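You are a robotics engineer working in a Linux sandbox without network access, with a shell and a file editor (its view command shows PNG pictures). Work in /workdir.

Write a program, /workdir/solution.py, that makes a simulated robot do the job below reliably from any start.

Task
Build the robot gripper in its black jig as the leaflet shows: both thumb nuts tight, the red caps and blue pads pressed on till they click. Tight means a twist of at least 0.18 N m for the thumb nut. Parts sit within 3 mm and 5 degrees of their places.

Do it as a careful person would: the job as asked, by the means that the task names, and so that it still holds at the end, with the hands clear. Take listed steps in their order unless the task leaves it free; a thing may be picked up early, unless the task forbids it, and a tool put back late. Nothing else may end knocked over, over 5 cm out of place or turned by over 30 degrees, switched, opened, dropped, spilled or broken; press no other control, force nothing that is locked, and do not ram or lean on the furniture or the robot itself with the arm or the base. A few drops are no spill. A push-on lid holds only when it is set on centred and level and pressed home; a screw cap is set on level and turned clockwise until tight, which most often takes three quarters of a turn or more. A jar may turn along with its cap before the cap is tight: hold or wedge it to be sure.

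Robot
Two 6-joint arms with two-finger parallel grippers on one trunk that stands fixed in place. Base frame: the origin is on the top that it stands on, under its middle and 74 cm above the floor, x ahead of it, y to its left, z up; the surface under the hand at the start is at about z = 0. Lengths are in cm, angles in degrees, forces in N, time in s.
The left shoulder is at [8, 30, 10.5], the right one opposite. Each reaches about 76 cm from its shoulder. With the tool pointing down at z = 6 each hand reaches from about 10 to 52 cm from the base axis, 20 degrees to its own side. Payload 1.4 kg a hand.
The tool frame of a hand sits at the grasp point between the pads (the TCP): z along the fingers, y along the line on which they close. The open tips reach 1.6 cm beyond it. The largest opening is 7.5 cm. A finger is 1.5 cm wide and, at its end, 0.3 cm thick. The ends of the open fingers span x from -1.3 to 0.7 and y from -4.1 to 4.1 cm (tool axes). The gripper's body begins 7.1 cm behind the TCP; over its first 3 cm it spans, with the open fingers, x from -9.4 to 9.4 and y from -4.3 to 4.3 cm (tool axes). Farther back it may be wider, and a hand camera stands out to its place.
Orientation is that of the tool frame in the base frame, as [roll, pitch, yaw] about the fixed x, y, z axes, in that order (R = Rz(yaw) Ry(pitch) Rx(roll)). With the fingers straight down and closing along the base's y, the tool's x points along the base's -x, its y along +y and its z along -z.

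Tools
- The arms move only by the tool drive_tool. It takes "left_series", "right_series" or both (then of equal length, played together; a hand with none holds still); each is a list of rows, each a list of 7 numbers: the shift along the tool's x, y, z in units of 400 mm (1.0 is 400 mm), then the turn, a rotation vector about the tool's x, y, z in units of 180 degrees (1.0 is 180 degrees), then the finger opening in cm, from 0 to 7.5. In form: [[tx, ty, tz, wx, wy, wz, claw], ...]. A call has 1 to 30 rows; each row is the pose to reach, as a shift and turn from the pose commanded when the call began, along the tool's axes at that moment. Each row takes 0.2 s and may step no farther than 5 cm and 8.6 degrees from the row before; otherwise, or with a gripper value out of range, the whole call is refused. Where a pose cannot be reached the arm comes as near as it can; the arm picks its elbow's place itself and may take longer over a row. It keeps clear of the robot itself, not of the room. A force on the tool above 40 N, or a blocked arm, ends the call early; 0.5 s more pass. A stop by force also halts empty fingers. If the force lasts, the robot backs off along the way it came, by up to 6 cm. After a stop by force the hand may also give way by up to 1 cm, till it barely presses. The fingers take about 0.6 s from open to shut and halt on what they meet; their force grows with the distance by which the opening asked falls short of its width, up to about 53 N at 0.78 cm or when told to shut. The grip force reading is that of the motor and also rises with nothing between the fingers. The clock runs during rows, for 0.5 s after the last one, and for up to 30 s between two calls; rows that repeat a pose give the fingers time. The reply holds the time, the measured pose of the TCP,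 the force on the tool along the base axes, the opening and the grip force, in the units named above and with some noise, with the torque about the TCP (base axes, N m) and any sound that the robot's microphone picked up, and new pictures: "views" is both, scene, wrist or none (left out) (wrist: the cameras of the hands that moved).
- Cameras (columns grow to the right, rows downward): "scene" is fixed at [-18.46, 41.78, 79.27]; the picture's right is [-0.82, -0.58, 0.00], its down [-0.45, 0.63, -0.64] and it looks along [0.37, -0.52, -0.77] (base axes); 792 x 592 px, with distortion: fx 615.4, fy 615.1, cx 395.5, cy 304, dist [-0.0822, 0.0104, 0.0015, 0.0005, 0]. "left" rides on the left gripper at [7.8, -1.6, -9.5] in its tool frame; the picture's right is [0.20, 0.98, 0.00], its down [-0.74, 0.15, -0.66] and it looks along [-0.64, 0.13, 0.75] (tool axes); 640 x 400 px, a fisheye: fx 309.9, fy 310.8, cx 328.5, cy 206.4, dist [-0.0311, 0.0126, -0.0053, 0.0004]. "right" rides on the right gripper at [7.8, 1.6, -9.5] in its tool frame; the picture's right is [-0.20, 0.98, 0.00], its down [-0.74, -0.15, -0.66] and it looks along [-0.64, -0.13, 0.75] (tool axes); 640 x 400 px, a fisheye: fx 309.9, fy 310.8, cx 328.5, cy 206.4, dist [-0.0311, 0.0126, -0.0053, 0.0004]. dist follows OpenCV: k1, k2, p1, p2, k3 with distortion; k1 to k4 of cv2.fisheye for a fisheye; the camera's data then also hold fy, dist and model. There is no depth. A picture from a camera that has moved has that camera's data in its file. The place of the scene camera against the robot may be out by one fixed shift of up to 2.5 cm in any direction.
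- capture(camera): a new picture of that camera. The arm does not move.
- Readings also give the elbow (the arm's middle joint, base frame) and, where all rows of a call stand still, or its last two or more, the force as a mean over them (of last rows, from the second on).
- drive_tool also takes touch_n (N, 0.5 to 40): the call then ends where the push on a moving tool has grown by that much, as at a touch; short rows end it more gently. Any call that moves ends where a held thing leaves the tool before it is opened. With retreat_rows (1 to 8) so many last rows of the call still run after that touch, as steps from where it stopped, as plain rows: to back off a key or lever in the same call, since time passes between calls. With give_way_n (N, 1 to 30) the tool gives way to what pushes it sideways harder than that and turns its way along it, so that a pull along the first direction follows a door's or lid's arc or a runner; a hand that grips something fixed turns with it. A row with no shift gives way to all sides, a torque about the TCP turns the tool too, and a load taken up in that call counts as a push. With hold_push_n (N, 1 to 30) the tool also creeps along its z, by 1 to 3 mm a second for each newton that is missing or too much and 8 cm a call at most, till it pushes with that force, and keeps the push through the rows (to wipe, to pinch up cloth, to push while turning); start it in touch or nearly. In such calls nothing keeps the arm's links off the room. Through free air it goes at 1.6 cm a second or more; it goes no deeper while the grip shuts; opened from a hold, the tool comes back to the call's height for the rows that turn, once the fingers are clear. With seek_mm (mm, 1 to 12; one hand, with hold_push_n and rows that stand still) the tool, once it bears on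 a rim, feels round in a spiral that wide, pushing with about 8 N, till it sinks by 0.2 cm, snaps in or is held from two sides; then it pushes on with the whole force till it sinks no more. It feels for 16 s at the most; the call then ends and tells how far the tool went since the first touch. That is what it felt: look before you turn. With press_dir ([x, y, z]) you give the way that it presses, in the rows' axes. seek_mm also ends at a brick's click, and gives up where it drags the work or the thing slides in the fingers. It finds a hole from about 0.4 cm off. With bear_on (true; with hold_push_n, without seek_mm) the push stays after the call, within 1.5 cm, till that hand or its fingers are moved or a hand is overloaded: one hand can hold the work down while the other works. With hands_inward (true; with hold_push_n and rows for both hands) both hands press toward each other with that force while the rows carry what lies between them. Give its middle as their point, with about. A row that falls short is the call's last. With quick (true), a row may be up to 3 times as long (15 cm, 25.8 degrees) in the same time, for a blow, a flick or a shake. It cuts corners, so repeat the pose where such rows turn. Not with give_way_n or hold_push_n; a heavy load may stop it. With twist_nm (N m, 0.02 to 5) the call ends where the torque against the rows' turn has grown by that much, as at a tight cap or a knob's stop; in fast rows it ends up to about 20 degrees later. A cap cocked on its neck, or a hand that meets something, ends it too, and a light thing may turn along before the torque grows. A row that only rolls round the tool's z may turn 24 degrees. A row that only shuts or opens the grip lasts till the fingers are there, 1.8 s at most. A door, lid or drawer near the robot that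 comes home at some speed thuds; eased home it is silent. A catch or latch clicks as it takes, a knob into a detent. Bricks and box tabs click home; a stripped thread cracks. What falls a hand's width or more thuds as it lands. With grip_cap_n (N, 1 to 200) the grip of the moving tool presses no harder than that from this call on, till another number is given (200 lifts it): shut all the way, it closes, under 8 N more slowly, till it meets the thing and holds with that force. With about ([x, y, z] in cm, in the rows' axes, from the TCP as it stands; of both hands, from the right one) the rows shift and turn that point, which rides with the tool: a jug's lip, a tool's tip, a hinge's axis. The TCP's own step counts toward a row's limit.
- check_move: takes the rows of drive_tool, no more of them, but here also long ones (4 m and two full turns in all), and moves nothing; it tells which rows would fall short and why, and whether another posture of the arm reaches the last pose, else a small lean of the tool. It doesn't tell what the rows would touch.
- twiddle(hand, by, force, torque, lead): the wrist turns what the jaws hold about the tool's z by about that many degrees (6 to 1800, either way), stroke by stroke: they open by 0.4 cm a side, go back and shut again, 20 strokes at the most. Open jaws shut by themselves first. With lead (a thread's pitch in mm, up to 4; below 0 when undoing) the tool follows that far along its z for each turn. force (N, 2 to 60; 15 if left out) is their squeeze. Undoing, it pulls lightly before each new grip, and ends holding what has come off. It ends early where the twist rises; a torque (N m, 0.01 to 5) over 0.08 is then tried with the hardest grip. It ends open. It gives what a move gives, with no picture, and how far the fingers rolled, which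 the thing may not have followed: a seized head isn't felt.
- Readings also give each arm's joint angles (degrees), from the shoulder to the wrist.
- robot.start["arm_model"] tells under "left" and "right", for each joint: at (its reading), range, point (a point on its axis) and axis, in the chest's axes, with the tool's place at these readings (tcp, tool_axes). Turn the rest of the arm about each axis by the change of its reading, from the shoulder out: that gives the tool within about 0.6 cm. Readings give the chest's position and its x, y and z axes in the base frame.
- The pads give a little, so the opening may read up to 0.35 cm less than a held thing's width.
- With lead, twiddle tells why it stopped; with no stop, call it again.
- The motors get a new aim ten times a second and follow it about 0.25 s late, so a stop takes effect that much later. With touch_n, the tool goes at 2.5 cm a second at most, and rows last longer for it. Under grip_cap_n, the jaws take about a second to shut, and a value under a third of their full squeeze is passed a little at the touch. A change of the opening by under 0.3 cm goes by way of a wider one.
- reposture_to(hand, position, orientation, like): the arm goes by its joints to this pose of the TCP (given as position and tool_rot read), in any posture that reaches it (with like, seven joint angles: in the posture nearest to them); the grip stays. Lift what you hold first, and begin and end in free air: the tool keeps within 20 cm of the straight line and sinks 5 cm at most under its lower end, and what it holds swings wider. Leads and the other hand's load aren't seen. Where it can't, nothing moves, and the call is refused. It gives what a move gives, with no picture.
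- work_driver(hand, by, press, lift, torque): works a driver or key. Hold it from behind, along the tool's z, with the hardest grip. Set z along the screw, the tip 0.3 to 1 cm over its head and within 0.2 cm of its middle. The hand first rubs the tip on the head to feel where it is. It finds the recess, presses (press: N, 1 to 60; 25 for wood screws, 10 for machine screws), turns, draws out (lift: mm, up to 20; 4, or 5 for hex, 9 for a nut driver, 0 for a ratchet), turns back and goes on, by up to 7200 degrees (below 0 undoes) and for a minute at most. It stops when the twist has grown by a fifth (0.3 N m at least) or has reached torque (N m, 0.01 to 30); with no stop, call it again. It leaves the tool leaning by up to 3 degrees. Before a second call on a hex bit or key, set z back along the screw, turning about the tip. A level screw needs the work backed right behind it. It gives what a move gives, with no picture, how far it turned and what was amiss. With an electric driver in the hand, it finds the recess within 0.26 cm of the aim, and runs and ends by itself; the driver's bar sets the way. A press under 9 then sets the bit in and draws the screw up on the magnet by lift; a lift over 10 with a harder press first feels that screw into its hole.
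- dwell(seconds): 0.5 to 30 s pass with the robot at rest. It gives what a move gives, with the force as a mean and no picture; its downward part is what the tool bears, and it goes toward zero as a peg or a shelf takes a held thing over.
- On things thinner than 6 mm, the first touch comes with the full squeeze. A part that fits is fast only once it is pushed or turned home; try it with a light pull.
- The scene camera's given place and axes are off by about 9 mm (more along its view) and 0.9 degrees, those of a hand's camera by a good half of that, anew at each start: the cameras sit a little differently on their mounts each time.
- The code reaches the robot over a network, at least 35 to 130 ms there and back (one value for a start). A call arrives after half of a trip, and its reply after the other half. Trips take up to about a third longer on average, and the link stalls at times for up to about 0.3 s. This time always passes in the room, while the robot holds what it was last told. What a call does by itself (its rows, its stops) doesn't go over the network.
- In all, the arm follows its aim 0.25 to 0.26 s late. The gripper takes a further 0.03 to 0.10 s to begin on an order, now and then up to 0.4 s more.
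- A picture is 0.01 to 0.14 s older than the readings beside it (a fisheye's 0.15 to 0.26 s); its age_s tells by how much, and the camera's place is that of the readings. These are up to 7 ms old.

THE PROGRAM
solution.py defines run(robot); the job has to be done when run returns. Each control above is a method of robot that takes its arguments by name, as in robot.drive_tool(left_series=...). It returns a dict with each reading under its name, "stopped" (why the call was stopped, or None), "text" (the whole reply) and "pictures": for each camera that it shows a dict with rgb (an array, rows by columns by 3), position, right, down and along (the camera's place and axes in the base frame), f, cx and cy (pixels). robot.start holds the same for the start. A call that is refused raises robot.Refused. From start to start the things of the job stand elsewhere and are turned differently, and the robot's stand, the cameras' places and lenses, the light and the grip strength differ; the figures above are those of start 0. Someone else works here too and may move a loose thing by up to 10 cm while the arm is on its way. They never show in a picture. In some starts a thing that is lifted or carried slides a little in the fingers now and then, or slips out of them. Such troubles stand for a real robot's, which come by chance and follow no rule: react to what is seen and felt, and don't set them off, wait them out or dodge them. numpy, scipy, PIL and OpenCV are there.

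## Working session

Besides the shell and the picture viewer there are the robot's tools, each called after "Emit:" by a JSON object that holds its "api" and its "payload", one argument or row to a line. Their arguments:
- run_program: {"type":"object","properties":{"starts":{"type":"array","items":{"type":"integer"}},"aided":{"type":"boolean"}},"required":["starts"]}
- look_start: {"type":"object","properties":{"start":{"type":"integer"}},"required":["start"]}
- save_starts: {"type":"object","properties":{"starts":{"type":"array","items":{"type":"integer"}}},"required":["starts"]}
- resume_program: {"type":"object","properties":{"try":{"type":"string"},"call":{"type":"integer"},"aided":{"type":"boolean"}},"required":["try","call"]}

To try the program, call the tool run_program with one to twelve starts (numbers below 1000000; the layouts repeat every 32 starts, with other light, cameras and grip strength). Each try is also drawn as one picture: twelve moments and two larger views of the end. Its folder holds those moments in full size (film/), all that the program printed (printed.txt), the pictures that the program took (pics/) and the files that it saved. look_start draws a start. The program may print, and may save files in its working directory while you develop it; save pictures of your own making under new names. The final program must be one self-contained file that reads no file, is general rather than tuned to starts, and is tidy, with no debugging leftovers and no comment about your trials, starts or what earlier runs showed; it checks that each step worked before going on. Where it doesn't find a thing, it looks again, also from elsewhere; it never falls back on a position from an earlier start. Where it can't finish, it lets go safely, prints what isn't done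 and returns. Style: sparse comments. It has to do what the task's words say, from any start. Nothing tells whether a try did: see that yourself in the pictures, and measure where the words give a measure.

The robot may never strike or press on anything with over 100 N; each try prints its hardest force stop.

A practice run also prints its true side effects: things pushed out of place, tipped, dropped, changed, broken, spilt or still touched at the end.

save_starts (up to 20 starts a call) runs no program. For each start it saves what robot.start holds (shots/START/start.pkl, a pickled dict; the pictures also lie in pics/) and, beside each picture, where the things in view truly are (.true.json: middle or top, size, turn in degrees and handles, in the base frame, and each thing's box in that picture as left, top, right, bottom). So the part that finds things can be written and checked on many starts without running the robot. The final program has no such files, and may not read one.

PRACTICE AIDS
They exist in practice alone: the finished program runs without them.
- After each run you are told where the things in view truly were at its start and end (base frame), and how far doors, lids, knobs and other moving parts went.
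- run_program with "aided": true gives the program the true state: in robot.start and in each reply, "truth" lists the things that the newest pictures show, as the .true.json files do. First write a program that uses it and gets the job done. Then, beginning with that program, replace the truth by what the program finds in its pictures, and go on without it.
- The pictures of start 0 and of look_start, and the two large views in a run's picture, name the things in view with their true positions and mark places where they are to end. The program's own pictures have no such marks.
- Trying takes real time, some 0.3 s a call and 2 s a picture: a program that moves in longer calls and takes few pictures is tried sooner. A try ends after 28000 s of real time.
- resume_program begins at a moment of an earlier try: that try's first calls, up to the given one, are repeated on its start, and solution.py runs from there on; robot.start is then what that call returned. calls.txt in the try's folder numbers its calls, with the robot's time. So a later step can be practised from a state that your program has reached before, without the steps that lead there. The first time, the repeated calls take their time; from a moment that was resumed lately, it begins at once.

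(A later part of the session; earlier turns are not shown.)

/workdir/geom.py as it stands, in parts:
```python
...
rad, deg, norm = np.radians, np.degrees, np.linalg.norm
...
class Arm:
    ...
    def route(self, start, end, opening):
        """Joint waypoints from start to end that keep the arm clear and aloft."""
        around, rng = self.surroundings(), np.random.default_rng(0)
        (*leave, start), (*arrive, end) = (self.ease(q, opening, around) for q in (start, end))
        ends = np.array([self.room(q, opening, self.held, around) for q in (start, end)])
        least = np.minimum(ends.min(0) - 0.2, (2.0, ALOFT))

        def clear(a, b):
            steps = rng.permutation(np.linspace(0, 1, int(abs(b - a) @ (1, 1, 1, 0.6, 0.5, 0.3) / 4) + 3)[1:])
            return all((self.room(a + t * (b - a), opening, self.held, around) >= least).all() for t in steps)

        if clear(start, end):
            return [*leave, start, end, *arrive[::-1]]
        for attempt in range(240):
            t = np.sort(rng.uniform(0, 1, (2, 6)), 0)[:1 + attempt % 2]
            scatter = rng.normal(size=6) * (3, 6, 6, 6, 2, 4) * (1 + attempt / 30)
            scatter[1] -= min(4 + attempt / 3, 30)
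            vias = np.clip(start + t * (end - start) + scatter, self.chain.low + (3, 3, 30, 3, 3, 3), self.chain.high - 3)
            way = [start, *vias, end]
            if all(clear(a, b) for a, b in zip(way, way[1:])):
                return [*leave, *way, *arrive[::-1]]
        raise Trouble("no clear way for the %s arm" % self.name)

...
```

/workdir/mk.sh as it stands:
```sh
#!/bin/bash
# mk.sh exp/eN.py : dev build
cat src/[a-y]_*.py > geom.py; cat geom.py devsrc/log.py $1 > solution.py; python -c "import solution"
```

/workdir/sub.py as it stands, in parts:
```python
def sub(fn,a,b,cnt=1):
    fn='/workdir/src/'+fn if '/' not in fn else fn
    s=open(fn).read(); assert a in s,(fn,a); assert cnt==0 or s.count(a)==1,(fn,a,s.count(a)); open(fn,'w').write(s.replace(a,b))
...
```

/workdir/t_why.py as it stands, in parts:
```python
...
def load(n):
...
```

```bash
cd /workdir && cat sub.py && python - <<'E'
from sub import *
sub('src/f_arms.py','''        for attempt in range(240):
            t = np.sort(rng.uniform(0, 1, (2, 6)), 0)[:1 + attempt % 2]
            scatter = rng.normal(size=6) * (3, 6, 6, 6, 2, 4) * (1 + attempt / 30)
            scatter[1] -= min(4 + attempt / 3, 30)
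            vias = np.clip(start + t * (end - start) + scatter, self.chain.low + (3, 3, 30, 3, 3, 3), self.chain.high - 3)
            way = [start, *vias, end]
            if all(clear(a, b) for a, b in zip(way, way[1:])):
                return [*leave, *way, *arrive[::-1]]
''','''        trees = [[start]], [[end]]    # clear ways that lead out from either end
        for attempt in range(400):
            scatter = rng.normal(size=6) * (3, 6, 6, 6, 2, 4) * min(1 + attempt / 30, 5)
            scatter[1] -= min(4 + attempt / 3, 30)
            via = start + rng.uniform(0, 1, 6) * (end - start) + scatter
            via, reached = np.clip(via, self.chain.low + (3, 3, 30, 3, 3, 3), self.chain.high - 3), []
            for tree in trees if clear(via, via) else ():
                nearest = sorted(tree[1:], key=lambda way: norm(way[-1] - via) + 10 * len(way))[:2]
                reached.append(next((way + [via] for way in tree[:1] + nearest if clear(way[-1], via)), None))
                tree += filter(None, reached[-1:])
            if reached and all(reached):
                return [*leave, *reached[0], *reached[1][-2::-1], *arrive[::-1]]
''')
E
cat src/[a-y]_*.py > geom.py; (python dry.py $(seq 0 2 31) > v/dry_new_a.txt 2>&1 & python dry.py $(seq 1 2 31) > v/dry_new_b.txt 2>&1; wait) ; grep -h "^[0-9]" v/dry_new_?.txt | sort -n | cut -c1-200
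```

```text
def sub(fn,a,b,cnt=1):
    fn='/workdir/src/'+fn if '/' not in fn else fn
    s=open(fn).read(); assert a in s,(fn,a); assert cnt==0 or s.count(a)==1,(fn,a,s.count(a)); open(fn,'w').write(s.replace(a,b))
def between(fn,a,b,new):
    fn='/workdir/src/'+fn if '/' not in fn else fn
    s=open(fn).read(); i=s.index(a); j=s.index(b,i) if b else len(s); open(fn,'w').write(s[:i]+new+s[j:])
0 left [] relays 2 spans [[45, 205], [205, 205]] calls 436 rows 1804 cpu 35 []
1 left [] relays 0 spans [[0, 205], [0, 205]] calls 388 rows 1493 cpu 24 []
2 left [] relays 2 spans [[0, 205], [0, 205]] calls 434 rows 1945 cpu 19 []
3 left [] relays 0 spans [[205, 205], [205, 55]] calls 396 rows 1714 cpu 28 []
4 left [] relays 3 spans [[205, 205], [205, 205]] calls 445 rows 1821 cpu 27 []
5 left [] relays 2 spans [[0, 205], [0, 205]] calls 430 rows 1789 cpu 28 []
6 left [] relays 2 spans [[15, 205], [110, 205]] calls 422 rows 1912 cpu 29 []
7 left [('pad', 1)] relays 3 spans [[0, 205], [0, 205]] calls 348 rows 1384 cpu 16 []
8 left [] relays 2 spans [[0, 205], [0, 205]] calls 418 rows 1772 cpu 18 []
9 left [] relays 1 spans [[35, 205], [205, 205]] calls 411 rows 1762 cpu 27 []
10 left [] relays 5 spans [[205, 0], [205, 0]] calls 474 rows 1965 cpu 24 []
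11 left [] relays 1 spans [[20, 205], [205, 205]] calls 407 rows 1755 cpu 30 []
12 left [] relays 2 spans [[80, 205], [205, 205]] calls 426 rows 1850 cpu 45 []
13 left [] relays 3 spans [[0, 205], [30, 205]] calls 446 rows 1893 cpu 34 []
14 left [] relays 3 spans [[205, 205], [205, 40]] calls 440 rows 1822 cpu 24 []
15 left [] relays 1 spans [[205, 205], [205, 70]] calls 412 rows 1849 cpu 34 []
16 left [] relays 0 spans [[205, 205], [205, 55]] calls 394 rows 1706 cpu 33 []
17 left [] relays 1 spans [[0, 205], [0, 205]] calls 405 rows 1655 cpu 18 []
18 left [] relays 4 spans [[0, 205], [0, 205]] calls 460 rows 1803 cpu 23 []
19 left [] relays 3 spans [[0, 205], [0, 205]] calls 440 rows 1803 cpu 17 []
20 left [] relays 4 spans [[0, 205], [25, 205]] calls 448 rows 1835 cpu 29 []
21 left [] relays 1 spans [[55, 205], [205, 205]] calls 409 rows 1823 cpu 24 []
22 left [] relays 2 spans [[0, 205], [30, 205]] calls 427 rows 1800 cpu 30 []
23 left [] relays 0 spans [[205, 205], [205, 45]] calls 396 rows 1772 cpu 24 []
24 left [] relays 6 spans [[205, 205], [205, 70]] calls 505 rows 2149 cpu 38 []
25 left [] relays 2 spans [[45, 205], [205, 205]] calls 424 rows 1753 cpu 23 []
26 left [] relays 4 spans [[0, 205], [40, 205]] calls 459 rows 2026 cpu 27 []
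27 left [] relays 1 spans [[205, 205], [205, 95]] calls 413 rows 1809 cpu 27 []
28 left [] relays 0 spans [[205, 205], [205, 205]] calls 393 rows 1622 cpu 28 []
29 left [] relays 4 spans [[205, 205], [205, 54]] calls 462 rows 1966 cpu 41 []
30 left [] relays 1 spans [[0, 205], [15, 205]] calls 407 rows 1701 cpu 27 []
31 left [] relays 3 spans [[205, 205], [205, 35]] calls 454 rows 1968 cpu 31 []
```

```bash
cd /workdir && python -c "
from t_why import *
print(Counter(t.kind for t in load(7).bench.loose))" ; rm -f resume.txt.bak; cat resume.txt; cat devsrc/log.py; ./mk.sh exp/e17.py; df -h /workdir | tail -1; du -sh runs
```

```text
Counter({'cap': 4, 'link': 4, 'pin': 4, 'nut': 2, 'left finger': 1, 'cover': 1, 'palm': 1, 'right finger': 1, 'pad': 1, 'rack': 1})
/workdir/runs/013_start0/ck_308.pkl


# ================================================================ dev harness
import pickle, time, traceback, os
LOG = dict(calls=[], fits=[], views=[], notes=[])
class Tap:
    def __init__(s, robot):
        s.robot, s.start, s.Refused, s.n = robot, robot.start, robot.Refused, 0
    def __getattr__(s, name):
        def call(**kw):
            t = time.time(); r = getattr(s.robot, name)(**kw); s.n += 1
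            for cam, p in (r.get("pictures") or {}).items(): p["tag"] = (s.n, cam)
            LOG["calls"].append((s.n, name, kw, {k: v for k, v in r.items() if k != "pictures"}, time.time() - t))
            return r
        return call
_pi, _ti, _ts, _vi = Picture.__init__, Trace.__init__, Trace.support, View.__init__
def pinit(s, p): _pi(s, p); s.tag = p.get("tag", (0, None))
def tinit(s, picture, shape, *a, **k): _ti(s, picture, shape, *a, **k); s.shape = shape
def tsup(t, pose):
    v = _ts(t, pose); kind = next((n for n, x in SHAPES.items() if x is t.shape), "jaws")
    LOG["fits"].append((t.picture.tag, kind, pose, v, t.weight.sum(), t.pixels(pose).astype(np.float16), t.match(t.moved(pose), 0.8)[1].astype(np.float16)))
    return v
def vinit(s, arm):
    _vi(s, arm); LOG["views"].append((s.picture.tag, s.state, arm.width, s.cal.x.copy(), arm.held and (arm.held.kind, arm.held.pose)))
Picture.__init__, Trace.__init__, Trace.support, View.__init__ = pinit, tinit, tsup, vinit
np.set_printoptions(precision=2, suppress=True, linewidth=200)
def harness(robot, body):
    tap = Tap(robot); t0 = time.time()
    import contextlib
    cv2.setNumThreads(1)
    with open("dbg.txt", "w") as f, contextlib.redirect_stdout(f):
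        try: res = body(tap)
        except Exception: traceback.print_exc(file=sys.stdout); res = "CRASH " + traceback.format_exc()[-100:]
        print("\nRESULT", res)
    print(res, end="")
    import resource; print(" mem", resource.getrusage(0).ru_maxrss // 1024, "calls", tap.n, "cpu %.0f real %.0f" % (time.process_time(), time.time() - t0), "sim", LOG["calls"] and LOG["calls"][-1][3].get("time"))
    pickle.dump(LOG, open("log.pkl", "wb"))

Thing.__getstate__ = lambda t: {k: v for k, v in t.__dict__.items() if k not in ("fit", "shape")}
def _tset(t, d): t.__dict__.update(d); t.shape = SHAPES[t.kind]
Thing.__setstate__ = _tset
Arm.__getstate__ = lambda a: {k: v for k, v in a.__dict__.items() if k not in ("robot", "reply")}
Scout.__getstate__ = lambda a: {k: v for k, v in a.__dict__.items() if k not in ("robot",)}
import sys, io, types
class _P(pickle.Pickler):
    def persistent_id(s, o): return o.__name__ if isinstance(o, type) and globals().get(o.__name__) is o and o.__module__ == __name__ else None
class _U(pickle.Unpickler):
    def persistent_load(s, n): return globals()[n]
def checkpoint(s, name=""):
    n = s.robot.n + getattr(s, "n0", 0); s.n_at = n; print(" @%d" % n, end="")
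    _P(open("ck_%d.pkl" % n, "wb")).dump(s); sys.stdout.flush()
    LOG["notes"].append((n, "ck", name)); LOG["x"], LOG["cov"], LOG["leaflet"] = s.cal.x, s.cal.cov, s.bench.leaflet.pose
def restore(robot, cls):
    if robot.start["time"] == 0: return None
    s = _U(open(open("/workdir/resume.txt").read().strip(), "rb")).load(); s.__class__ = cls
    s.robot, s.n0 = robot, s.n_at
    for a in s.arms: a.robot = robot; a.note(robot.start)
    return s
def _one_thread():
    import ctypes
        lib = ctypes.CDLL(line)
        for f in ("scipy_openblas_set_num_threads64_", "scipy_openblas_set_num_threads", "openblas_set_num_threads"):
            if hasattr(lib, f): getattr(lib, f)(1)
_one_thread()
/dev/vda        252G  7.2G   74G   9% /
4.9G	runs
```

Emit:
{"api": "run_program", "payload": {
  "starts": [2,3,5,9,10,12,14,21],
  "aided": true
}}

```text
start 2: the program ran to its end; ended at 2419 s after 435 calls; force stops 0; side effects: none; picture: runs/029_start2/film.png
truly, at the start (base frame, cm): gripper palm middle [24.2, -7.0, 2.1], turned -172.0 degrees; left gripper finger middle [52.0, 4.7, 1.7], turned 157.0 degrees; right gripper finger middle [25.7, 10.4, 1.7], turned 151.0 degrees; pivot pin middle [36.6, -36.1, 2.1], turned -93.0 degrees; finger link middle [39.4, -59.8, 0.5], turned -46.0 degrees; pivot pin middle [36.4, -39.7, 2.1], turned -93.0 degrees; finger link middle [20.6, -33.5, 0.5], turned -10.0 degrees; pivot pin middle [36.2, -43.2, 2.1], turned -93.0 degrees; finger link middle [9.6, -53.7, 0.5], turned 61.0 degrees; pivot pin middle [36.0, -46.8, 2.1], turned -93.0 degrees; finger link middle [23.7, -52.2, 0.5], turned 168.0 degrees; palm cover middle [38.9, 3.1, 0.4], turned 52.0 degrees; thumb nut middle [36.2, 15.3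, 0.8], turned 38.0 degrees; finger pad middle [14.7, -40.2, 1.0], turned -165.0 degrees; pin cap middle [44.7, -47.1, 0.7], turned -145.0 degrees; pin cap middle [50.6, -57.1, 0.7], turned -44.0 degrees
truly, at the end (base frame, cm): gripper palm middle [27.2, -24.0, 2.9], turned -90.0 degrees; left gripper finger middle [37.7, -18.7, 2.5], turned -90.0 degrees; right gripper finger middle [37.7, -29.3, 2.5], turned -90.0 degrees; pivot pin middle [35.4, -34.0, 1.7], turned -104.0 degrees; finger link middle [39.4, -59.8, 0.5], turned -46.0 degrees; pivot pin middle [29.1, -25.6, 2.8], turned -104.0 degrees; finger link middle [20.6, -33.5, 0.5], turned -10.0 degrees; pivot pin middle [29.1, -22.4, 2.8], turned -90.0 degrees; finger link middle [9.6, -53.7, 0.5], turned 61.0 degrees; pivot pin middle [27.9, -28.7, 2.8], turned 180.0 degrees; finger link middle [23.7, -52.2, 0.5], turned 168.0 degrees; palm cover middle [38.9, 3.1, 0.4], turned 52.0 degrees; thumb nut middle [36.2, 15.3, 0.8], turned 38.0 degrees; finger pad middle [14.7, -40.2, 1.0], turned -165.0 degrees; pin cap middle [44.7, -47.1, 0.7], turned -145.0 degrees; pin cap middle [50.6, -57.1, 0.7], turned -44.0 degrees
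GAVE UP ('pin', 3) the lying pin lies otherwise than was thought mem 270 calls 435 cpu 1456 real 3415 sim 2418.7

start 3: the program ran to its end; ended at 1498 s after 793 calls; force stops 0; side effects: none; picture: runs/029_start3/film.png
truly, at the start (base frame, cm): gripper palm middle [22.5, 42.0, 2.1], turned 29.0 degrees; left gripper finger middle [44.8, 40.9, 1.7], turned -169.0 degrees; right gripper finger middle [18.6, 20.8, 1.7], turned -88.0 degrees; pivot pin middle [35.8, -7.6, 2.1], turned -69.0 degrees; finger link middle [12.2, -16.4, 0.5], turned -64.0 degrees; pivot pin middle [37.1, -11.0, 2.1], turned -69.0 degrees; finger link middle [46.1, 5.3, 0.5], turned 11.0 degrees; pivot pin middle [38.3, -14.3, 2.1], turned -69.0 degrees; finger link middle [13.1, -4.9, 0.5], turned 105.0 degrees; pivot pin middle [39.6, -17.7, 2.1], turned -69.0 degrees; finger link middle [31.6, -29.2, 0.5], turned -107.0 degrees; palm cover middle [36.9, 43.1, 0.4], turned -87.0 degrees; thumb nut middle [41.4, 27.1, 0.8], turned 163.0 degrees; finger pad middle [51.4, -14.3, 1.0], turned -76.0 degrees; pin cap middle [49.8, -9.9, 0.7], turned 56.0 degrees; pin cap middle [36.6, 20.6, 0.7], turned 1.0 degrees
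truly, at the end (base frame, cm): gripper palm middle [27.2, 6.0, 2.9], turned -91.0 degrees; left gripper finger middle [37.7, 11.2, 2.5], turned -90.0 degrees; right gripper finger middle [37.7, 0.7, 2.5], turned -90.0 degrees; pivot pin middle [27.9, 10.7, 2.8], turned -41.0 degrees; finger link middle [30.8, 0.2, 2.7], turned -110.0 degrees; pivot pin middle [27.9, 1.3, 2.8], turned -44.0 degrees; finger link middle [30.9, 11.7, 2.7], turned 110.0 degrees; pivot pin middle [29.1, 4.4, 2.8], turned -119.0 degrees; finger link middle [32.0, 8.7, 2.7], turned 110.0 degrees; finger link middle [32.0, 3.3, 2.7], turned 70.0 degrees; palm cover middle [27.6, 6.1, 3.6], turned -90.0 degrees; thumb nut middle [26.2, 8.9, 4.7], turned -72.0 degrees; finger pad middle [40.9, 9.7, 2.4], turned -89.0 degrees; pin cap middle [33.8, 12.8, 3.9], turned 116.0 degrees; pin cap middle [35.0, 9.7, 3.9], turned 36.0 degrees; thumb nut middle [26.2, 3.1, 4.7], turned -6.0 degrees
DONE mem 254 calls 793 cpu 142 real 1961 sim 1497.8

start 5: the program ran to its end; ended at 1950 s after 551 calls; force stops 0; side effects: none; picture: runs/029_start5/film.png
truly, at the start (base frame, cm): gripper palm middle [15.1, -8.2, 2.1], turned -157.0 degrees; left gripper finger middle [35.6, 11.1, 1.7], turned -50.0 degrees; right gripper finger middle [56.1, 9.5, 1.7], turned 136.0 degrees; pivot pin middle [37.2, -41.7, 2.1], turned -94.0 degrees; finger link middle [16.8, -23.3, 0.5], turned 158.0 degrees; pivot pin middle [37.0, -45.3, 2.1], turned -94.0 degrees; finger link middle [26.4, -36.5, 0.5], turned -48.0 degrees; pivot pin middle [36.8, -48.9, 2.1], turned -94.0 degrees; finger link middle [53.3, -58.9, 0.5], turned 85.0 degrees; pivot pin middle [36.5, -52.5, 2.1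], turned -94.0 degrees; finger link middle [14.5, -54.9, 0.5], turned 58.0 degrees; palm cover middle [15.0, 12.0, 0.4], turned -68.0 degrees; thumb nut middle [48.1, -6.2, 0.8], turned 139.0 degrees; finger pad middle [17.0, -44.9, 1.0], turned -131.0 degrees; pin cap middle [37.8, -36.0, 0.7], turned 7.0 degrees; pin cap middle [48.6, -44.2, 0.7], turned -110.0 degrees
truly, at the end (base frame, cm): gripper palm middle [27.2, -24.0, 2.9], turned -91.0 degrees; left gripper finger middle [37.7, -18.7, 2.5], turned -90.0 degrees; right gripper finger middle [37.7, -29.3, 2.5], turned -90.0 degrees; pivot pin middle [29.1, -25.7, 2.8], turned 85.0 degrees; finger link middle [30.9, -18.2, 2.7], turned 111.0 degrees; pivot pin middle [29.1, -22.4, 2.8], turned -88.0 degrees; finger link middle [32.0, -21.3, 2.7], turned -70.0 degrees; pivot pin middle [27.9, -28.7, 2.8], turned 14.0 degrees; finger link middle [30.8, -29.8, 2.7], turned 71.0 degrees; pivot pin middle [28.0, -19.3, 2.8], turned 121.0 degrees; finger link middle [32.0, -26.7, 2.7], turned 70.0 degrees; palm cover middle [27.6, -24.1, 3.6], turned -91.0 degrees; thumb nut middle [26.2, -26.9, 4.7], turned -24.0 degrees; finger pad middle [17.0, -44.9, 1.0], turned -131.0 degrees; pin cap middle [37.8, -36.0, 0.7], turned 7.0 degrees; pin cap middle [48.6, -44.2, 0.7], turned -110.0 degrees
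GAVE UP ('nut', 1) the lying nut is not where it was mem 260 calls 551 cpu 960 real 2981 sim 1950.1

start 9: the program ran to its end; ended at 2536 s after 398 calls; force stops 0; side effects: none; picture: runs/029_start9/film.png
truly, at the start (base frame, cm): gripper palm middle [14.6, -2.1, 2.1], turned -151.0 degrees; left gripper finger middle [49.2, 26.6, 1.7], turned 82.0 degrees; right gripper finger middle [40.5, 13.8, 1.7], turned -107.0 degrees; pivot pin middle [34.1, -23.7, 2.1], turned -87.0 degrees; finger link middle [43.0, -29.4, 0.5], turned -70.0 degrees; pivot pin middle [34.3, -27.3, 2.1], turned -87.0 degrees; finger link middle [24.6, -20.2, 0.5], turned 170.0 degrees; pivot pin middle [34.6, -30.9, 2.1], turned -87.0 degrees; finger link middle [37.6, -18.4, 0.5], turned 74.0 degrees; pivot pin middle [34.8, -34.5, 2.1], turned -87.0 degrees; finger link middle [23.0, -37.2, 0.5], turned 76.0 degrees; palm cover middle [10.2, 12.8, 0.4], turned -77.0 degrees; thumb nut middle [43.5, 33.1, 0.8], turned 37.0 degrees; finger pad middle [19.2, -14.1, 1.0], turned -154.0 degrees; pin cap middle [20.2, 9.3, 0.7], turned 152.0 degrees; pin cap middle [51.2, -43.3, 0.7], turned -154.0 degrees
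truly, at the end (base frame, cm): gripper palm middle [27.2, -4.0, 2.9], turned -90.0 degrees; left gripper finger middle [37.7, 1.3, 2.5], turned -90.0 degrees; right gripper finger middle [37.7, -9.3, 2.5], turned -90.0 degrees; pivot pin middle [29.2, -5.6, 2.8], turned -45.0 degrees; finger link middle [43.0, -29.4, 0.5], turned -70.0 degrees; pivot pin middle [29.2, -2.4, 2.8], turned 135.0 degrees; finger link middle [24.6, -20.2, 0.5], turned 170.0 degrees; pivot pin middle [27.9, -8.7, 2.8], turned 135.0 degrees; finger link middle [37.6, -18.4, 0.5], turned 74.0 degrees; pivot pin middle [31.7, 1.1, 1.2], turned -32.0 degrees; finger link middle [23.0, -37.2, 0.5], turned 76.0 degrees; palm cover middle [10.2, 12.8, 0.4], turned -77.0 degrees; thumb nut middle [43.5, 33.1, 0.8], turned 37.0 degrees; finger pad middle [19.2, -14.1, 1.0], turned -154.0 degrees; pin cap middle [20.2, 9.3, 0.7], turned 152.0 degrees; pin cap middle [51.2, -43.3, 0.7], turned -154.0 degrees
GAVE UP ('pin', 3) the lying pin is not where it was mem 260 calls 398 cpu 1708 real 3684 sim 2535.5

start 10: the program ran to its end; ended at 1880 s after 938 calls; force stops 1, the hardest at 48 N; side effects: none; picture: runs/029_start10/film.png
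truly, at the start (base frame, cm): gripper palm middle [23.6, 2.1, 2.1], turned -9.0 degrees; left gripper finger middle [8.7, 14.1, 1.7], turned -42.0 degrees; right gripper finger middle [-8.2, 20.6, 1.7], turned -121.0 degrees; pivot pin middle [32.6, 45.1, 2.1], turned 26.0 degrees; finger link middle [51.9, 30.8, 0.5], turned -25.0 degrees; pivot pin middle [35.8, 46.7, 2.1], turned 26.0 degrees; finger link middle [52.9, 57.4, 0.5], turned 129.0 degrees; pivot pin middle [39.1, 48.2, 2.1], turned 26.0 degrees; finger link middle [38.4, 71.5, 0.5], turned -92.0 degrees; pivot pin middle [42.3, 49.8, 2.1], turned 26.0 degrees; finger link middle [39.9, 28.4, 0.5], turned -10.0 degrees; palm cover middle [-14.1, 3.8, 0.4], turned -12.0 degrees; thumb nut middle [3.5, 7.7, 0.8], turned 112.0 degrees; finger pad middle [46.7, 43.8, 1.0], turned 156.0 degrees; pin cap middle [16.6, 19.7, 0.7], turned -46.0 degrees; pin cap middle [32.3, 66.0, 0.7], turned 45.0 degrees
truly, at the end (base frame, cm): gripper palm middle [32.3, 43.7, 3.4], turned 72.0 degrees; left gripper finger middle [22.4, 46.7, 1.7], turned 75.0 degrees; right gripper finger middle [32.3, 20.1, 1.7], turned -40.0 degrees; finger link middle [27.8, 44.9, 3.6], turned 46.0 degrees; finger link middle [31.3, 50.8, 4.2], turned 36.0 degrees; finger link middle [28.2, 41.8, 3.3], turned -139.0 degrees; pivot pin middle [30.2, 39.5, 2.9], turned 38.0 degrees; finger link middle [29.9, 48.7, 4.0], turned 21.0 degrees; palm cover middle [31.9, 43.8, 4.2], turned 72.0 degrees; thumb nut middle [32.5, 40.4, 4.9], turned 102.0 degrees; finger pad middle [19.6, 49.0, 1.6], turned 75.0 degrees; pin cap middle [16.6, 19.7, 0.7], turned -46.0 degrees; pin cap middle [32.3, 66.0, 0.7], turned 45.0 degrees; thumb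 nut middle [34.3, 45.9, 5.5], turned -50.0 degrees; finger pad middle [33.2, 23.6, 1.6], turned 140.0 degrees; pin cap middle [17.0, 45.2, 0.7], turned -114.0 degrees
GAVE UP ('pad', 1) the place of the pad is out of reach mem 285 calls 938 cpu 264 real 2537 sim 1880.3

start 12: the program ran to its end; ended at 1680 s after 860 calls; force stops 0; side effects: none; picture: runs/029_start12/film.png
truly, at the start (base frame, cm): gripper palm middle [21.3, 9.2, 2.1], turned 171.0 degrees; left gripper finger middle [40.2, 28.8, 1.7], turned 84.0 degrees; right gripper finger middle [39.7, 16.5, 1.7], turned 173.0 degrees; pivot pin middle [37.4, -18.5, 2.1], turned -79.0 degrees; finger link middle [15.2, -8.8, 0.5], turned 94.0 degrees; pivot pin middle [38.0, -22.0, 2.1], turned -79.0 degrees; finger link middle [18.8, -42.2, 0.5], turned -99.0 degrees; pivot pin middle [38.7, -25.6, 2.1], turned -79.0 degrees; finger link middle [47.1, -17.4, 0.5], turned 85.0 degrees; pivot pin middle [39.4, -29.1, 2.1], turned -79.0 degrees; finger link middle [17.6, -26.4, 0.5], turned 14.0 degrees; palm cover middle [23.1, 32.2, 0.4], turned -159.0 degrees; thumb nut middle [57.2, 23.9, 0.8], turned 150.0 degrees; finger pad middle [33.0, -38.2, 1.0], turned -92.0 degrees; pin cap middle [33.3, 8.7, 0.7], turned -152.0 degrees; pin cap middle [45.7, -29.2, 0.7], turned 18.0 degrees
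truly, at the end (base frame, cm): gripper palm middle [27.2, -4.0, 2.9], turned -91.0 degrees; left gripper finger middle [37.7, 1.3, 2.5], turned -90.0 degrees; right gripper finger middle [37.7, -9.3, 2.5], turned -90.0 degrees; pivot pin middle [28.0, 0.7, 2.8], turned -46.0 degrees; finger link middle [32.0, -6.7, 2.7], turned 70.0 degrees; pivot pin middle [29.1, -5.7, 2.8], turned 103.0 degrees; finger link middle [32.0, -1.3, 2.7], turned -69.0 degrees; pivot pin middle [29.1, -2.4, 2.8], turned -14.0 degrees; finger link middle [30.8, 1.7, 2.7], turned 111.0 degrees; pivot pin middle [27.9, -8.8, 2.8], turned 126.0 degrees; finger link middle [30.8, -9.8, 2.7], turned -109.0 degrees; palm cover middle [27.6, -4.1, 3.6], turned -90.0 degrees; thumb nut middle [26.2, -1.1, 4.7], turned 126.0 degrees; finger pad middle [40.9, -7.8, 2.4], turned -90.0 degrees; pin cap middle [33.7, -10.8, 3.9], turned 178.0 degrees; pin cap middle [34.9, -0.2, 3.9], turned -153.0 degrees
DONE mem 239 calls 860 cpu 169 real 2122 sim 1680.2

start 14: the program ran to its end; ended at 1690 s after 1010 calls; force stops 6, the hardest at 41 N; side effects: none; picture: runs/029_start14/film.png
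truly, at the start (base frame, cm): gripper palm middle [18.7, 20.7, 2.1], turned -179.0 degrees; left gripper finger middle [50.2, 36.9, 1.7], turned 173.0 degrees; right gripper finger middle [35.5, 22.8, 1.7], turned -174.0 degrees; pivot pin middle [37.4, -6.4, 2.1], turned -73.0 degrees; finger link middle [14.3, -1.0, 0.5], turned -151.0 degrees; pivot pin middle [38.4, -9.9, 2.1], turned -73.0 degrees; finger link middle [23.8, -5.0, 0.5], turned -95.0 degrees; pivot pin middle [39.5, -13.3, 2.1], turned -73.0 degrees; finger link middle [28.0, -36.6, 0.5], turned 167.0 degrees; pivot pin middle [40.5, -16.8, 2.1], turned -73.0 degrees; finger link middle [47.8, -34.6, 0.5], turned -131.0 degrees; palm cover middle [30.0, 47.2, 0.4], turned 10.0 degrees; thumb nut middle [21.3, 34.9, 0.8], turned -72.0 degrees; finger pad middle [47.0, -19.1, 1.0], turned -27.0 degrees; pin cap middle [35.0, -38.4, 0.7], turned -69.0 degrees; pin cap middle [29.2, -28.6, 0.7], turned 146.0 degrees
truly, at the end (base frame, cm): gripper palm middle [25.9, 6.8, 3.3], turned -57.0 degrees; left gripper finger middle [37.7, 11.3, 2.5], turned -90.0 degrees; right gripper finger middle [37.7, 0.7, 2.5], turned -89.0 degrees; pivot pin middle [28.4, 6.5, 3.0], turned -46.0 degrees; finger link middle [14.3, -1.0, 0.5], turned -151.0 degrees; pivot pin middle [30.2, -10.1, 1.7], turned -61.0 degrees; finger link middle [23.8, -5.0, 0.5], turned -95.0 degrees; pivot pin middle [26.2, 4.7, 4.1], turned 34.0 degrees; finger link middle [28.0, -36.6, 0.5], turned 167.0 degrees; pivot pin middle [19.7, 7.2, 0.4], turned -112.0 degrees; finger link middle [47.8, -34.6, 0.5], turned -131.0 degrees; palm cover middle [30.0, 47.2, 0.4], turned 10.0 degrees; thumb nut middle [21.3, 34.9, 0.8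], turned -72.0 degrees; finger pad middle [47.0, -19.1, 1.0], turned -27.0 degrees; pin cap middle [35.0, -38.4, 0.7], turned -69.0 degrees; pin cap middle [29.2, -28.6, 0.7], turned 146.0 degrees
GAVE UP ('pin', 0) the pin does not go into its place mem 201 calls 1010 cpu 243 real 1863 sim 1689.7

start 21: the program ran to its end; ended at 2561 s after 848 calls; force stops 0; side effects: none; picture: runs/029_start21/film.png
truly, at the start (base frame, cm): gripper palm middle [11.3, 8.5, 2.1], turned -1.0 degrees; left gripper finger middle [47.2, 25.8, 1.7], turned 81.0 degrees; right gripper finger middle [34.1, 12.2, 1.7], turned 67.0 degrees; pivot pin middle [42.9, -19.3, 2.1], turned -112.0 degrees; finger link middle [32.4, -19.7, 0.5], turned -8.0 degrees; pivot pin middle [41.5, -22.7, 2.1], turned -112.0 degrees; finger link middle [13.2, -6.8, 0.5], turned 118.0 degrees; pivot pin middle [40.1, -26.0, 2.1], turned -112.0 degrees; finger link middle [24.9, -24.3, 0.5], turned -140.0 degrees; pivot pin middle [38.8, -29.3, 2.1], turned -112.0 degrees; finger link middle [31.5, -42.2, 0.5], turned -37.0 degrees; palm cover middle [25.8, 28.3, 0.4], turned 2.0 degrees; thumb nut middle [39.8, 32.9, 0.8], turned -132.0 degrees; finger pad middle [11.9, -15.0, 1.0], turned 31.0 degrees; pin cap middle [21.5, -34.8, 0.7], turned 171.0 degrees; pin cap middle [45.9, 4.1, 0.7], turned -100.0 degrees
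truly, at the end (base frame, cm): gripper palm middle [27.2, -4.0, 2.9], turned -90.0 degrees; left gripper finger middle [37.7, 1.3, 2.5], turned -91.0 degrees; right gripper finger middle [37.7, -9.2, 2.5], turned -90.0 degrees; pivot pin middle [28.0, 0.7, 2.8], turned -56.0 degrees; finger link middle [32.0, -6.7, 2.7], turned -110.0 degrees; finger link middle [30.9, 1.8, 2.7], turned 110.0 degrees; pivot pin middle [29.1, -2.4, 2.8], turned 120.0 degrees; finger link middle [32.0, -1.3, 2.7], turned -70.0 degrees; pivot pin middle [29.1, -5.6, 2.8], turned 103.0 degrees; finger link middle [30.8, -9.8, 2.7], turned -110.0 degrees; palm cover middle [27.7, -4.0, 3.6], turned -91.0 degrees; thumb nut middle [26.2, -6.9, 4.7], turned 76.0 degrees; finger pad middle [33.3, -4.5, 1.6], turned -134.0 degrees; pin cap middle [21.5, -34.8, 0.7], turned 171.0 degrees; pin cap middle [48.4, 5.2, 0.7], turned -110.0 degrees; thumb nut middle [26.2, -1.1, 4.7], turned 84.0 degrees
GAVE UP ('pad', 1) the lying pad cannot be reached mem 283 calls 848 cpu 1642 real 4211 sim 2561.2
```

```bash
cd /workdir; cat summ.py; for s in 2 5 9; do echo == $s; grep -n -A14 "DROP" runs/029_start$s/dbg.txt | cut -c1-330 | head -70; done
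```

```text
# summ.py RUNPREFIX : compact view of the eventful lines
import sys,glob,re
for d in sorted(glob.glob('/workdir/runs/%s*'%sys.argv[1])):
    try: L=open(d+'/dbg.txt').read().splitlines()
    except OSError: continue
    print('==',d.split('/')[-1],L[-1][:100])
    for l in L:
        pushes=re.findall(r' \d+/\d\.\d',l); snap='snap' in l
        ev=any(k in l for k in ('TROUBLE','LOST','stop','NOJIG','put down')) or len(pushes)>(2 if snap else 1) or l.count('held')>1 or l.count('check')>1
        if ev:
            l=re.sub(r' creep \[[^\]]*\]','c',l); l=re.sub(r' (jig|touch|width|pin) -?[\d.]+','',l); l=re.sub(r'\s+',' ',l).replace('[ ','[').replace(' ]',']')
            print(' ',l[:int(sys.argv[2]) if len(sys.argv)>2 else 330])
== 2
8:  DROP left finger [-16.45 -10.32   7.94  -4.15  -2.58  95.34] 110
9-   [LOST [-16.52  -7.59   0.  ] 9.258287138081725 0.0 ] TROUBLE the left finger slipped out of the hand
10-left finger right p0 r0 s0 w1.6 [-21. -14.] seen 0.53 0.61 touch 0.05 width 1.56 held 0.64 0.64 [ 0.05 -0.02  0.02] jig 0.84 creep [0.07 0.06 0.14] creep [ 0.01 -0.12  0.23] creep [-0.08  0.06  0.32] 4/0.0 [-0.13  0.29  0.84]  held 0.66 0.66 [0.   0.01 0.09] jig 0.84 creep [ 0.02 -0.13  0.08] creep [-0.02 -0.08  0.13] 4/0.0 [
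11-right finger left p0 r0 s0 w1.6 [-34.  -8.] seen 0.59 0.67 touch 0.02 width 1.55
12-  put down right finger [-24. -12.] held 0.70 0.71 [ 0.07 -0.07 -0.18] left [ 0.02 -0.1   0.    0.02 -0.01  0.04]
13-right finger right p0 r0 s0 w1.6 [-23.  -9.] TROUBLE the right finger is not where it was
14-right finger right p0 r0 s0 w1.6 [-30. -10.] seen 0.57 0.69 touch 0.06 width 1.56 held 0.66 0.66 [-0.03 -0.06  0.34] jig 0.84 creep [-0.06 -0.21 -0.12] creep [0.   0.02 0.23] 4/0.0 [0.   0.06 0.01]  jig 0.84 check 0.76 0.76 231 [-0.01  0.03 -0.28]  @206
15-pin right p0 r0 s0 w0.8 [12.  3.] seen 0.65 0.77 pin 0.72 width 0.65
16:  DROP pin [ 10.03   2.15   7.22   0.1    0.23 172.13] 216
17-   [LOST [ 5.02 -1.21  0.  ] 10.877708673136318 0.0 ] TROUBLE the pin slipped out of the hand
18-pin right p0 r0 s0 w0.8 [12.  5.] TROUBLE the pin is not where it was
19-pin right p0 r0 s0 w0.8 [16.  3.] seen 0.64 0.76 pin 0.63 width 0.66 held 0.64 0.53 [-0.02 -0.01  0.01] jig 0.84 creep [ 0.07 -0.08  0.05] creep [ 0.09 -0.15  0.06] creep [ 0.05 -0.04  0.17] 4/0.0 [ 0.01  0.03 -0.03]  jig 0.84 check 0.64 0.64 26 [0.07 0.03 0.01]  @264
20-pin right p0 r0 s0 w0.8 [19.  3.] seen 0.60 0.79 pin 0.67 width 0.66 held 0.59 0.45 [-0.05 -0.03 -0.05] jig 0.83 creep [ 0.02 -0.06 -0.02] 4/0.0 [-0.03  0.07 -0.1 ]  jig 0.83 check 0.66 0.66 25 [ 0.08  0.09 -0.05]  @281
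21-pin right p0 r0 s0 w0.8 [23.  3.] seen 0.52 0.79 pin 0.66 width 0.66 held 0.53 0.64 [-0.   -0.03  0.31] jig 0.84 creep [0.11 0.11 0.08] creep [-0.02 -0.01  0.11] 4/0.0 [ 0.02  0.05 -0.03]  jig 0.84 check 0.68 0.68 26 [-0.01  0.    0.03]  @305
22-lying pin right p8 r10 s33 w0.8 [ 8. -7.] TROUBLE the lying pin is not where it was
23-lying pin right p0 r0 s0 w0.8 [ 1. -2.] TROUBLE the lying pin is not where it was
24-lying pin right p-15 r0 s0 w0.8 [ 17. -21.] TROUBLE the lying pin is not where it was
25-lying pin right p0 r10 s33 w0.8 [9. 4.] TROUBLE the lying pin is not where it was
26-lying pin right p45 r0 s0 w0.8 [-56. -10.] seen 0.43 0.53 TROUBLE the lying pin lies otherwise than was thought
27-lying pin right p45 r0 s0 w0.8 [-58. -10.]
28-   [stop out of reach] TROUBLE out of reach
29-lying pin right p45 r0 s0 w0.8 [-58. -10.]
30-   [stop out of reach] TROUBLE out of reach
== 5
8:  DROP pin [  1.58  -4.19   2.45  -0.09   0.47 150.25] 140
9-   [LOST [ 1.57 -4.1   0.  ] 5.892905637850569 0.0 ] jig 0.82 check 0.62 0.66 26 [ 0.01 -0.01  0.01]  held 0.67 0.61 [0.   0.02 0.03] jig 0.82 creep [0.05 0.03 0.14] 4/0.0 [ 0.04  0.07 -0.1 ]  jig 0.82 check 0.69 0.69 26 [ 0.03  0.   -0.01]  @159
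10-pin right p0 r0 s0 w0.8 [21.  4.] seen 0.61 0.73 pin 0.63 width 0.65 held 0.67 0.53 [-0.05 -0.01 -0.39] jig 0.84 creep [ 0.01 -0.06  0.1 ] 4/0.0 [-0.01  0.07 -0.07]  jig 0.84 check 0.71 0.70 26 [0.06 0.09 0.  ]  @181
11-pin right p0 r0 s0 w0.8 [25.  3.] seen 0.61 0.72 pin 0.69 width 0.65 held 0.65 0.64 [-0.04 -0.01  0.05] jig 0.83 creep [-0.05  0.08  0.08] creep [-0.02 -0.01  0.1 ] 4/0.0 [-0.    0.05 -0.09]  jig 0.83 check 0.59 0.60 25 [-0.03 -0.02  0.01]  @203
12-pin right p0 r0 s0 w0.8 [28.  3.] seen 0.63 0.73 pin 0.69 width 0.65 held 0.73 0.74 [-0.04 -0.02  0.21] jig 0.84 creep [-0.05  0.01  0.17] 4/0.0 [-0.07  0.05 -0.08]  jig 0.84 check 0.64 0.62 26 [-0.1   0.01 -0.03]  @223
13-link right p0 r0 s0 w1.6 [ 31. -19.] seen 0.72 0.80 touch 0.03 width 1.51 held 0.76 0.75 [ 0.01 -0.04 -0.35] jig 0.83
14:  DROP link [  2.64  -1.33   5.18   0.04  -0.13 -19.91] 236
15-   [LOST [ 2.74 -1.19  0.  ] 6.469503680638066 0.0 ] jig 0.82 check 0.81 0.80 89 [ 0.   -0.02 -0.54]  held 0.76 0.76 [ 0.06 -0.01 -0.29] jig 0.83 creep [-0.01  0.01  0.11] 4/0.0 [0.03 0.05 0.05]  jig 0.83 check 0.82 0.82 84 [ 0.03  0.04 -0.05]  @255
16-link right p0 r0 s0 w1.6 [13. -7.] seen 0.71 0.79 touch -0.03 width 1.51 held 0.75 0.75 [ 0.01 -0.06  0.11] jig 0.84 creep [ 0.01 -0.05  0.04] 4/0.0 [ 0.04 -0.03  0.06]  jig 0.84 check 0.80 0.80 85 [ 0.02 -0.02  0.52]  @275
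17-link right p22 r0 s0 w1.6 [35. 20.] seen 0.71 0.80 touch -0.03 width 1.51 held 0.76 0.76 [-0.01 -0.06 -0.39] jig 0.82 creep [0.01 0.07 0.16] creep [-0.04  0.1   0.19] creep [ 0.04 -0.02  0.07] 4/0.0 [ 0.13  0.01 -0.01]  jig 0.82 check 0.81 0.82 70 [0.09 0.04 0.13]  @310
18-link right p-15 r0 s0 w1.6 [ -1. -16.] seen 0.75 0.83 touch 0.07 width 1.51
19-  put down link [-17. -18.] held 0.78 0.78 [-0.05  0.03 -0.34] left [-0.08 -0.02  0.02 -0.13  0.01 -0.04]
20-link right p0 r0 s0 w1.6 [-17. -18.] seen 0.73 0.81 touch 0.03 width 1.51 held 0.72 0.74 [ 0.05 -0.05  0.24] jig 0.84 creep [-0.02  0.03  0.11] 4/0.0 [0.03 0.02 0.04]  jig 0.84 check 0.80 0.81 84 [0.01 0.01 0.53]  @346
21-cover right p8 r0 s0 w5.0 [-36. -18.] seen 0.72 0.80 touch -0.05 width 4.97 held 0.78 0.78 [ 0.02 -0.08 -0.1 ] jig 0.84 creep [-0.   -0.03  0.12] 4/0.0 [0.12 0.06 0.02]  jig 0.84 check 0.78 0.75 176 [ 0.1   0.04 -0.14]  @369
22-nut right p0 r0 s0 w2.5 [-12.  13.] seen 0.65 0.74 touch 0.02 width 2.42
23:  DROP nut [  0.69  -1.05   9.02   0.8    0.32 135.13] 386
24-   [LOST [ 1.87 -3.95  0.  ] 10.518301436529844 0.0 ] jig 0.84 check 0.11 0.17 51 [ 0.07 -0.13 -0.02] [ 0.06  0.03  0.66 -0.4   0.88 -0.24] TROUBLE the nut fell beside its place
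25-lying nut right p0 r0 s0 w1.5 [-1.  3.] seen 0.50 0.71 TROUBLE the lying nut lies otherwise than was thought
26-lying nut right p0 r0 s0 w1.5 [-0.  4.] TROUBLE the lying nut is not where it was
27-nut right p0 r0 s0 w2.5 [-18.  15.] seen 0.78 0.79 touch 0.02 width 2.39 held 0.73 0.75 [-0.08 -0.06 -0.44] jig 0.84 creep [ 0.   -0.1  -0.13] creep [ 0.   -0.01  0.06] 4/0.0 [ 0. -0.  0.]  jig 0.84 check 0.74 0.75 51 [-0.01 -0.03 -0.05]  @428
28-tighten right 205.0 jig 0.84 205 410 615 820 1025 1230 1435 1640 1845 2050
29-   [stop stopped in row 21 (right hand): the torque grew by the amount asked; the commanded pose is now the measured on] 2255 nip [0.14 0.17 0.19 0.28 0.3  0.4  0.53]  2460 jig 0.84 twist 0.40 height -0.12 0.78 0.39 @497
30-nut right p0 r0 s0 w2.5 [-0.  3.] TROUBLE the nut is not where it was
31-lying nut right p0 r0 s0 w1.5 [-1.  3.] seen 0.44 0.63 TROUBLE the lying nut lies otherwise than was thought
32-lying nut right p0 r0 s-33 w1.5 [-1.  3.] TROUBLE the lying nut is not where it was
33-lying nut right p0 r0 s0 w1.5 [-0.  3.] TROUBLE the lying nut is not where it was
34-lying nut right p0 r0 s0 w1.5 [-0.  3.] TROUBLE the lying nut is not where it was
35-lying nut right p0 r0 s0 w1.5 [-0.  3.] seen 0.52 0.73 TROUBLE the lying nut lies otherwise than was thought
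36-lying nut right p8 r0 s0 w1.5 [-0.  4.] TROUBLE the lying nut is not where it was
37-lying nut right p-8 r0 s0 w1.5 [-1.  3.] seen 0.69 0.71 TROUBLE the lying nut turns out to be a nut
== 9
3:  DROP palm [ -0.27  -8.77   9.36   0.21   1.03 -14.15] 46
4-   [LOST [-2.18 -6.13  0.  ] 11.549381712261384 0.0 ] jig 0.75 check 0.20 0.24 261 [ 0.09  0.02 -2.55] [ 0.27  0.    0.39  4.72 -2.48 -3.4 ] TROUBLE the palm fell beside its place
5-palm right p0 r0 s0 w5.0 [ -0. -11.] seen 0.65 0.73 perched [ -0.05 -10.85   1.07  11.72   3.77 -21.47] width 4.98 held 0.74 0.74 [-0.21  0.09  0.56] jig 0.84 creep [ 0.12 -0.01  0.05] creep [ 0.2  -0.18  0.06] creep [-0.01  0.01  0.28] 4/0.0 [-0.05  0.05 -0.05]  jig 0.84 check 0.71 0.71 268 [ 0.01  0.04 -0.17]  @80
6-left finger left p8 r0 s0 w1.6 [-31.  16.] seen 0.57 0.71 touch -0.08 width 1.54
7-  put down left finger [-29.  -2.] held 0.70 0.70 [-0.11  0.    0.01] left [-0.09 -0.1   0.04 -0.08 -0.02 -0.16]
8-left finger left p8 r0 s0 w1.6 [-32.  -3.] seen 0.60 0.68 touch 0.05 width 1.55 held 0.70 0.70 [0.13 0.05 0.04] jig 0.84 creep [ 0.01 -0.09 -0.04] creep [0.03 0.11 0.41] creep [-0.02 -0.02  0.08] 4/0.0 [-0.01 -0.05 -0.  ]  jig 0.85 check 0.74 0.74 262 [-0.04 -0.02  0.19]  @137
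9-right finger left p22 r0 s0 w1.6 [-18.   7.] seen 0.61 0.69 touch -0.04 width 1.55 held 0.72 0.72 [ 0.04 -0.04 -0.17] jig 0.84 creep [0.1  0.03 0.04] creep [0.1  0.03 0.35] creep [0.05 0.04 0.3 ] 4/0.0 [-0.02 -0.01  0.04]  jig 0.83 check 0.73 0.73 235 [-0.    0.01 -0.02]  @170
10-pin right p0 r0 s0 w0.8 [20.  1.] seen 0.62 0.78 pin 0.71 width 0.66 held 0.83 0.78 [-0.06 -0.01 -0.26] jig 0.85 creep [-0.02 -0.03  0.14] 4/0.0 [-0.03 -0.   -0.15]  jig 0.85 check 0.77 0.77 25 [ 0.    0.02 -0.01]  @188
11-pin right p0 r0 s0 w0.8 [23.  1.] seen 0.61 0.75 pin 0.72 width 0.66 held 0.57 0.52 [-0.03 -0.01  0.14] jig 0.85 creep [-0.03 -0.08 -0.01] creep [ 0.04 -0.03  0.16] 4/0.0 [-0.02  0.06 -0.11]  jig 0.85 check 0.61 0.61 26 [-0.03  0.03 -0.  ]  @214
12-pin right p0 r0 s0 w0.8 [27.  1.] seen 0.60 0.74 pin 0.73 width 0.64 held 0.65 0.56 [-0.01 -0.   -0.01] jig 0.85 creep [-0.11  0.06  0.19] creep [ 0.13 -0.06  0.06] creep [ 0.   -0.06  0.21] 4/0.0 [-0.03  0.01 -0.03]  jig 0.85 check 0.68 0.69 25 [ 0.02  0.02 -0.01]  @244
13-pin right p0 r0 s0 w0.8 [31.  2.] seen 0.57 0.75 pin 0.72 width 0.64
14:  DROP pin [ 0.53 -4.03  7.51  0.71 -0.12 64.5 ] 254
15-   [LOST [-3.29 -4.93  0.  ] 10.092046052313707 0.0 ] jig 0.85 check 0.08 0.16 25 [-0. -0. -0.] [ 0.03 -0.01  1.49  0.35  1.77  0.01] TROUBLE the pin fell beside its place
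16-lying pin right p22 r0 s0 w0.8 [ 6. 17.] TROUBLE the lying pin is not where it was
17-lying pin right p0 r0 s0 w0.8 [ 1. -1.] TROUBLE the lying pin is not where it was TROUBLE the lying pin cannot be reached TROUBLE the lying pin cannot be reached
18-lying pin left p-22 r0 s-33 w0.8 [ -5. -29.] seen 0.57 0.65 TROUBLE the lying pin lies otherwise than was thought TROUBLE the lying pin cannot be reached
19-lying pin right p-22 r10 s-33 w0.8 [ -6. -29.] seen 0.61 0.69 TROUBLE the lying pin lies otherwise than was thought TROUBLE the lying pin cannot be reached TROUBLE the lying pin cannot be reached TROUBLE the lying pin cannot be reached
20-lying pin right p15 r-10 s0 w0.8 [-6. 16.] TROUBLE the lying pin is not where it was
21-lying pin right p0 r-10 s0 w0.8 [ -3. -10.] TROUBLE the lying pin is not where it was
22-lying pin left p0 r10 s0 w0.8 [  2. -10.] TROUBLE the lying pin is not where it was
23-RESULT GAVE UP ('pin', 3) the lying pin is not where it was
```

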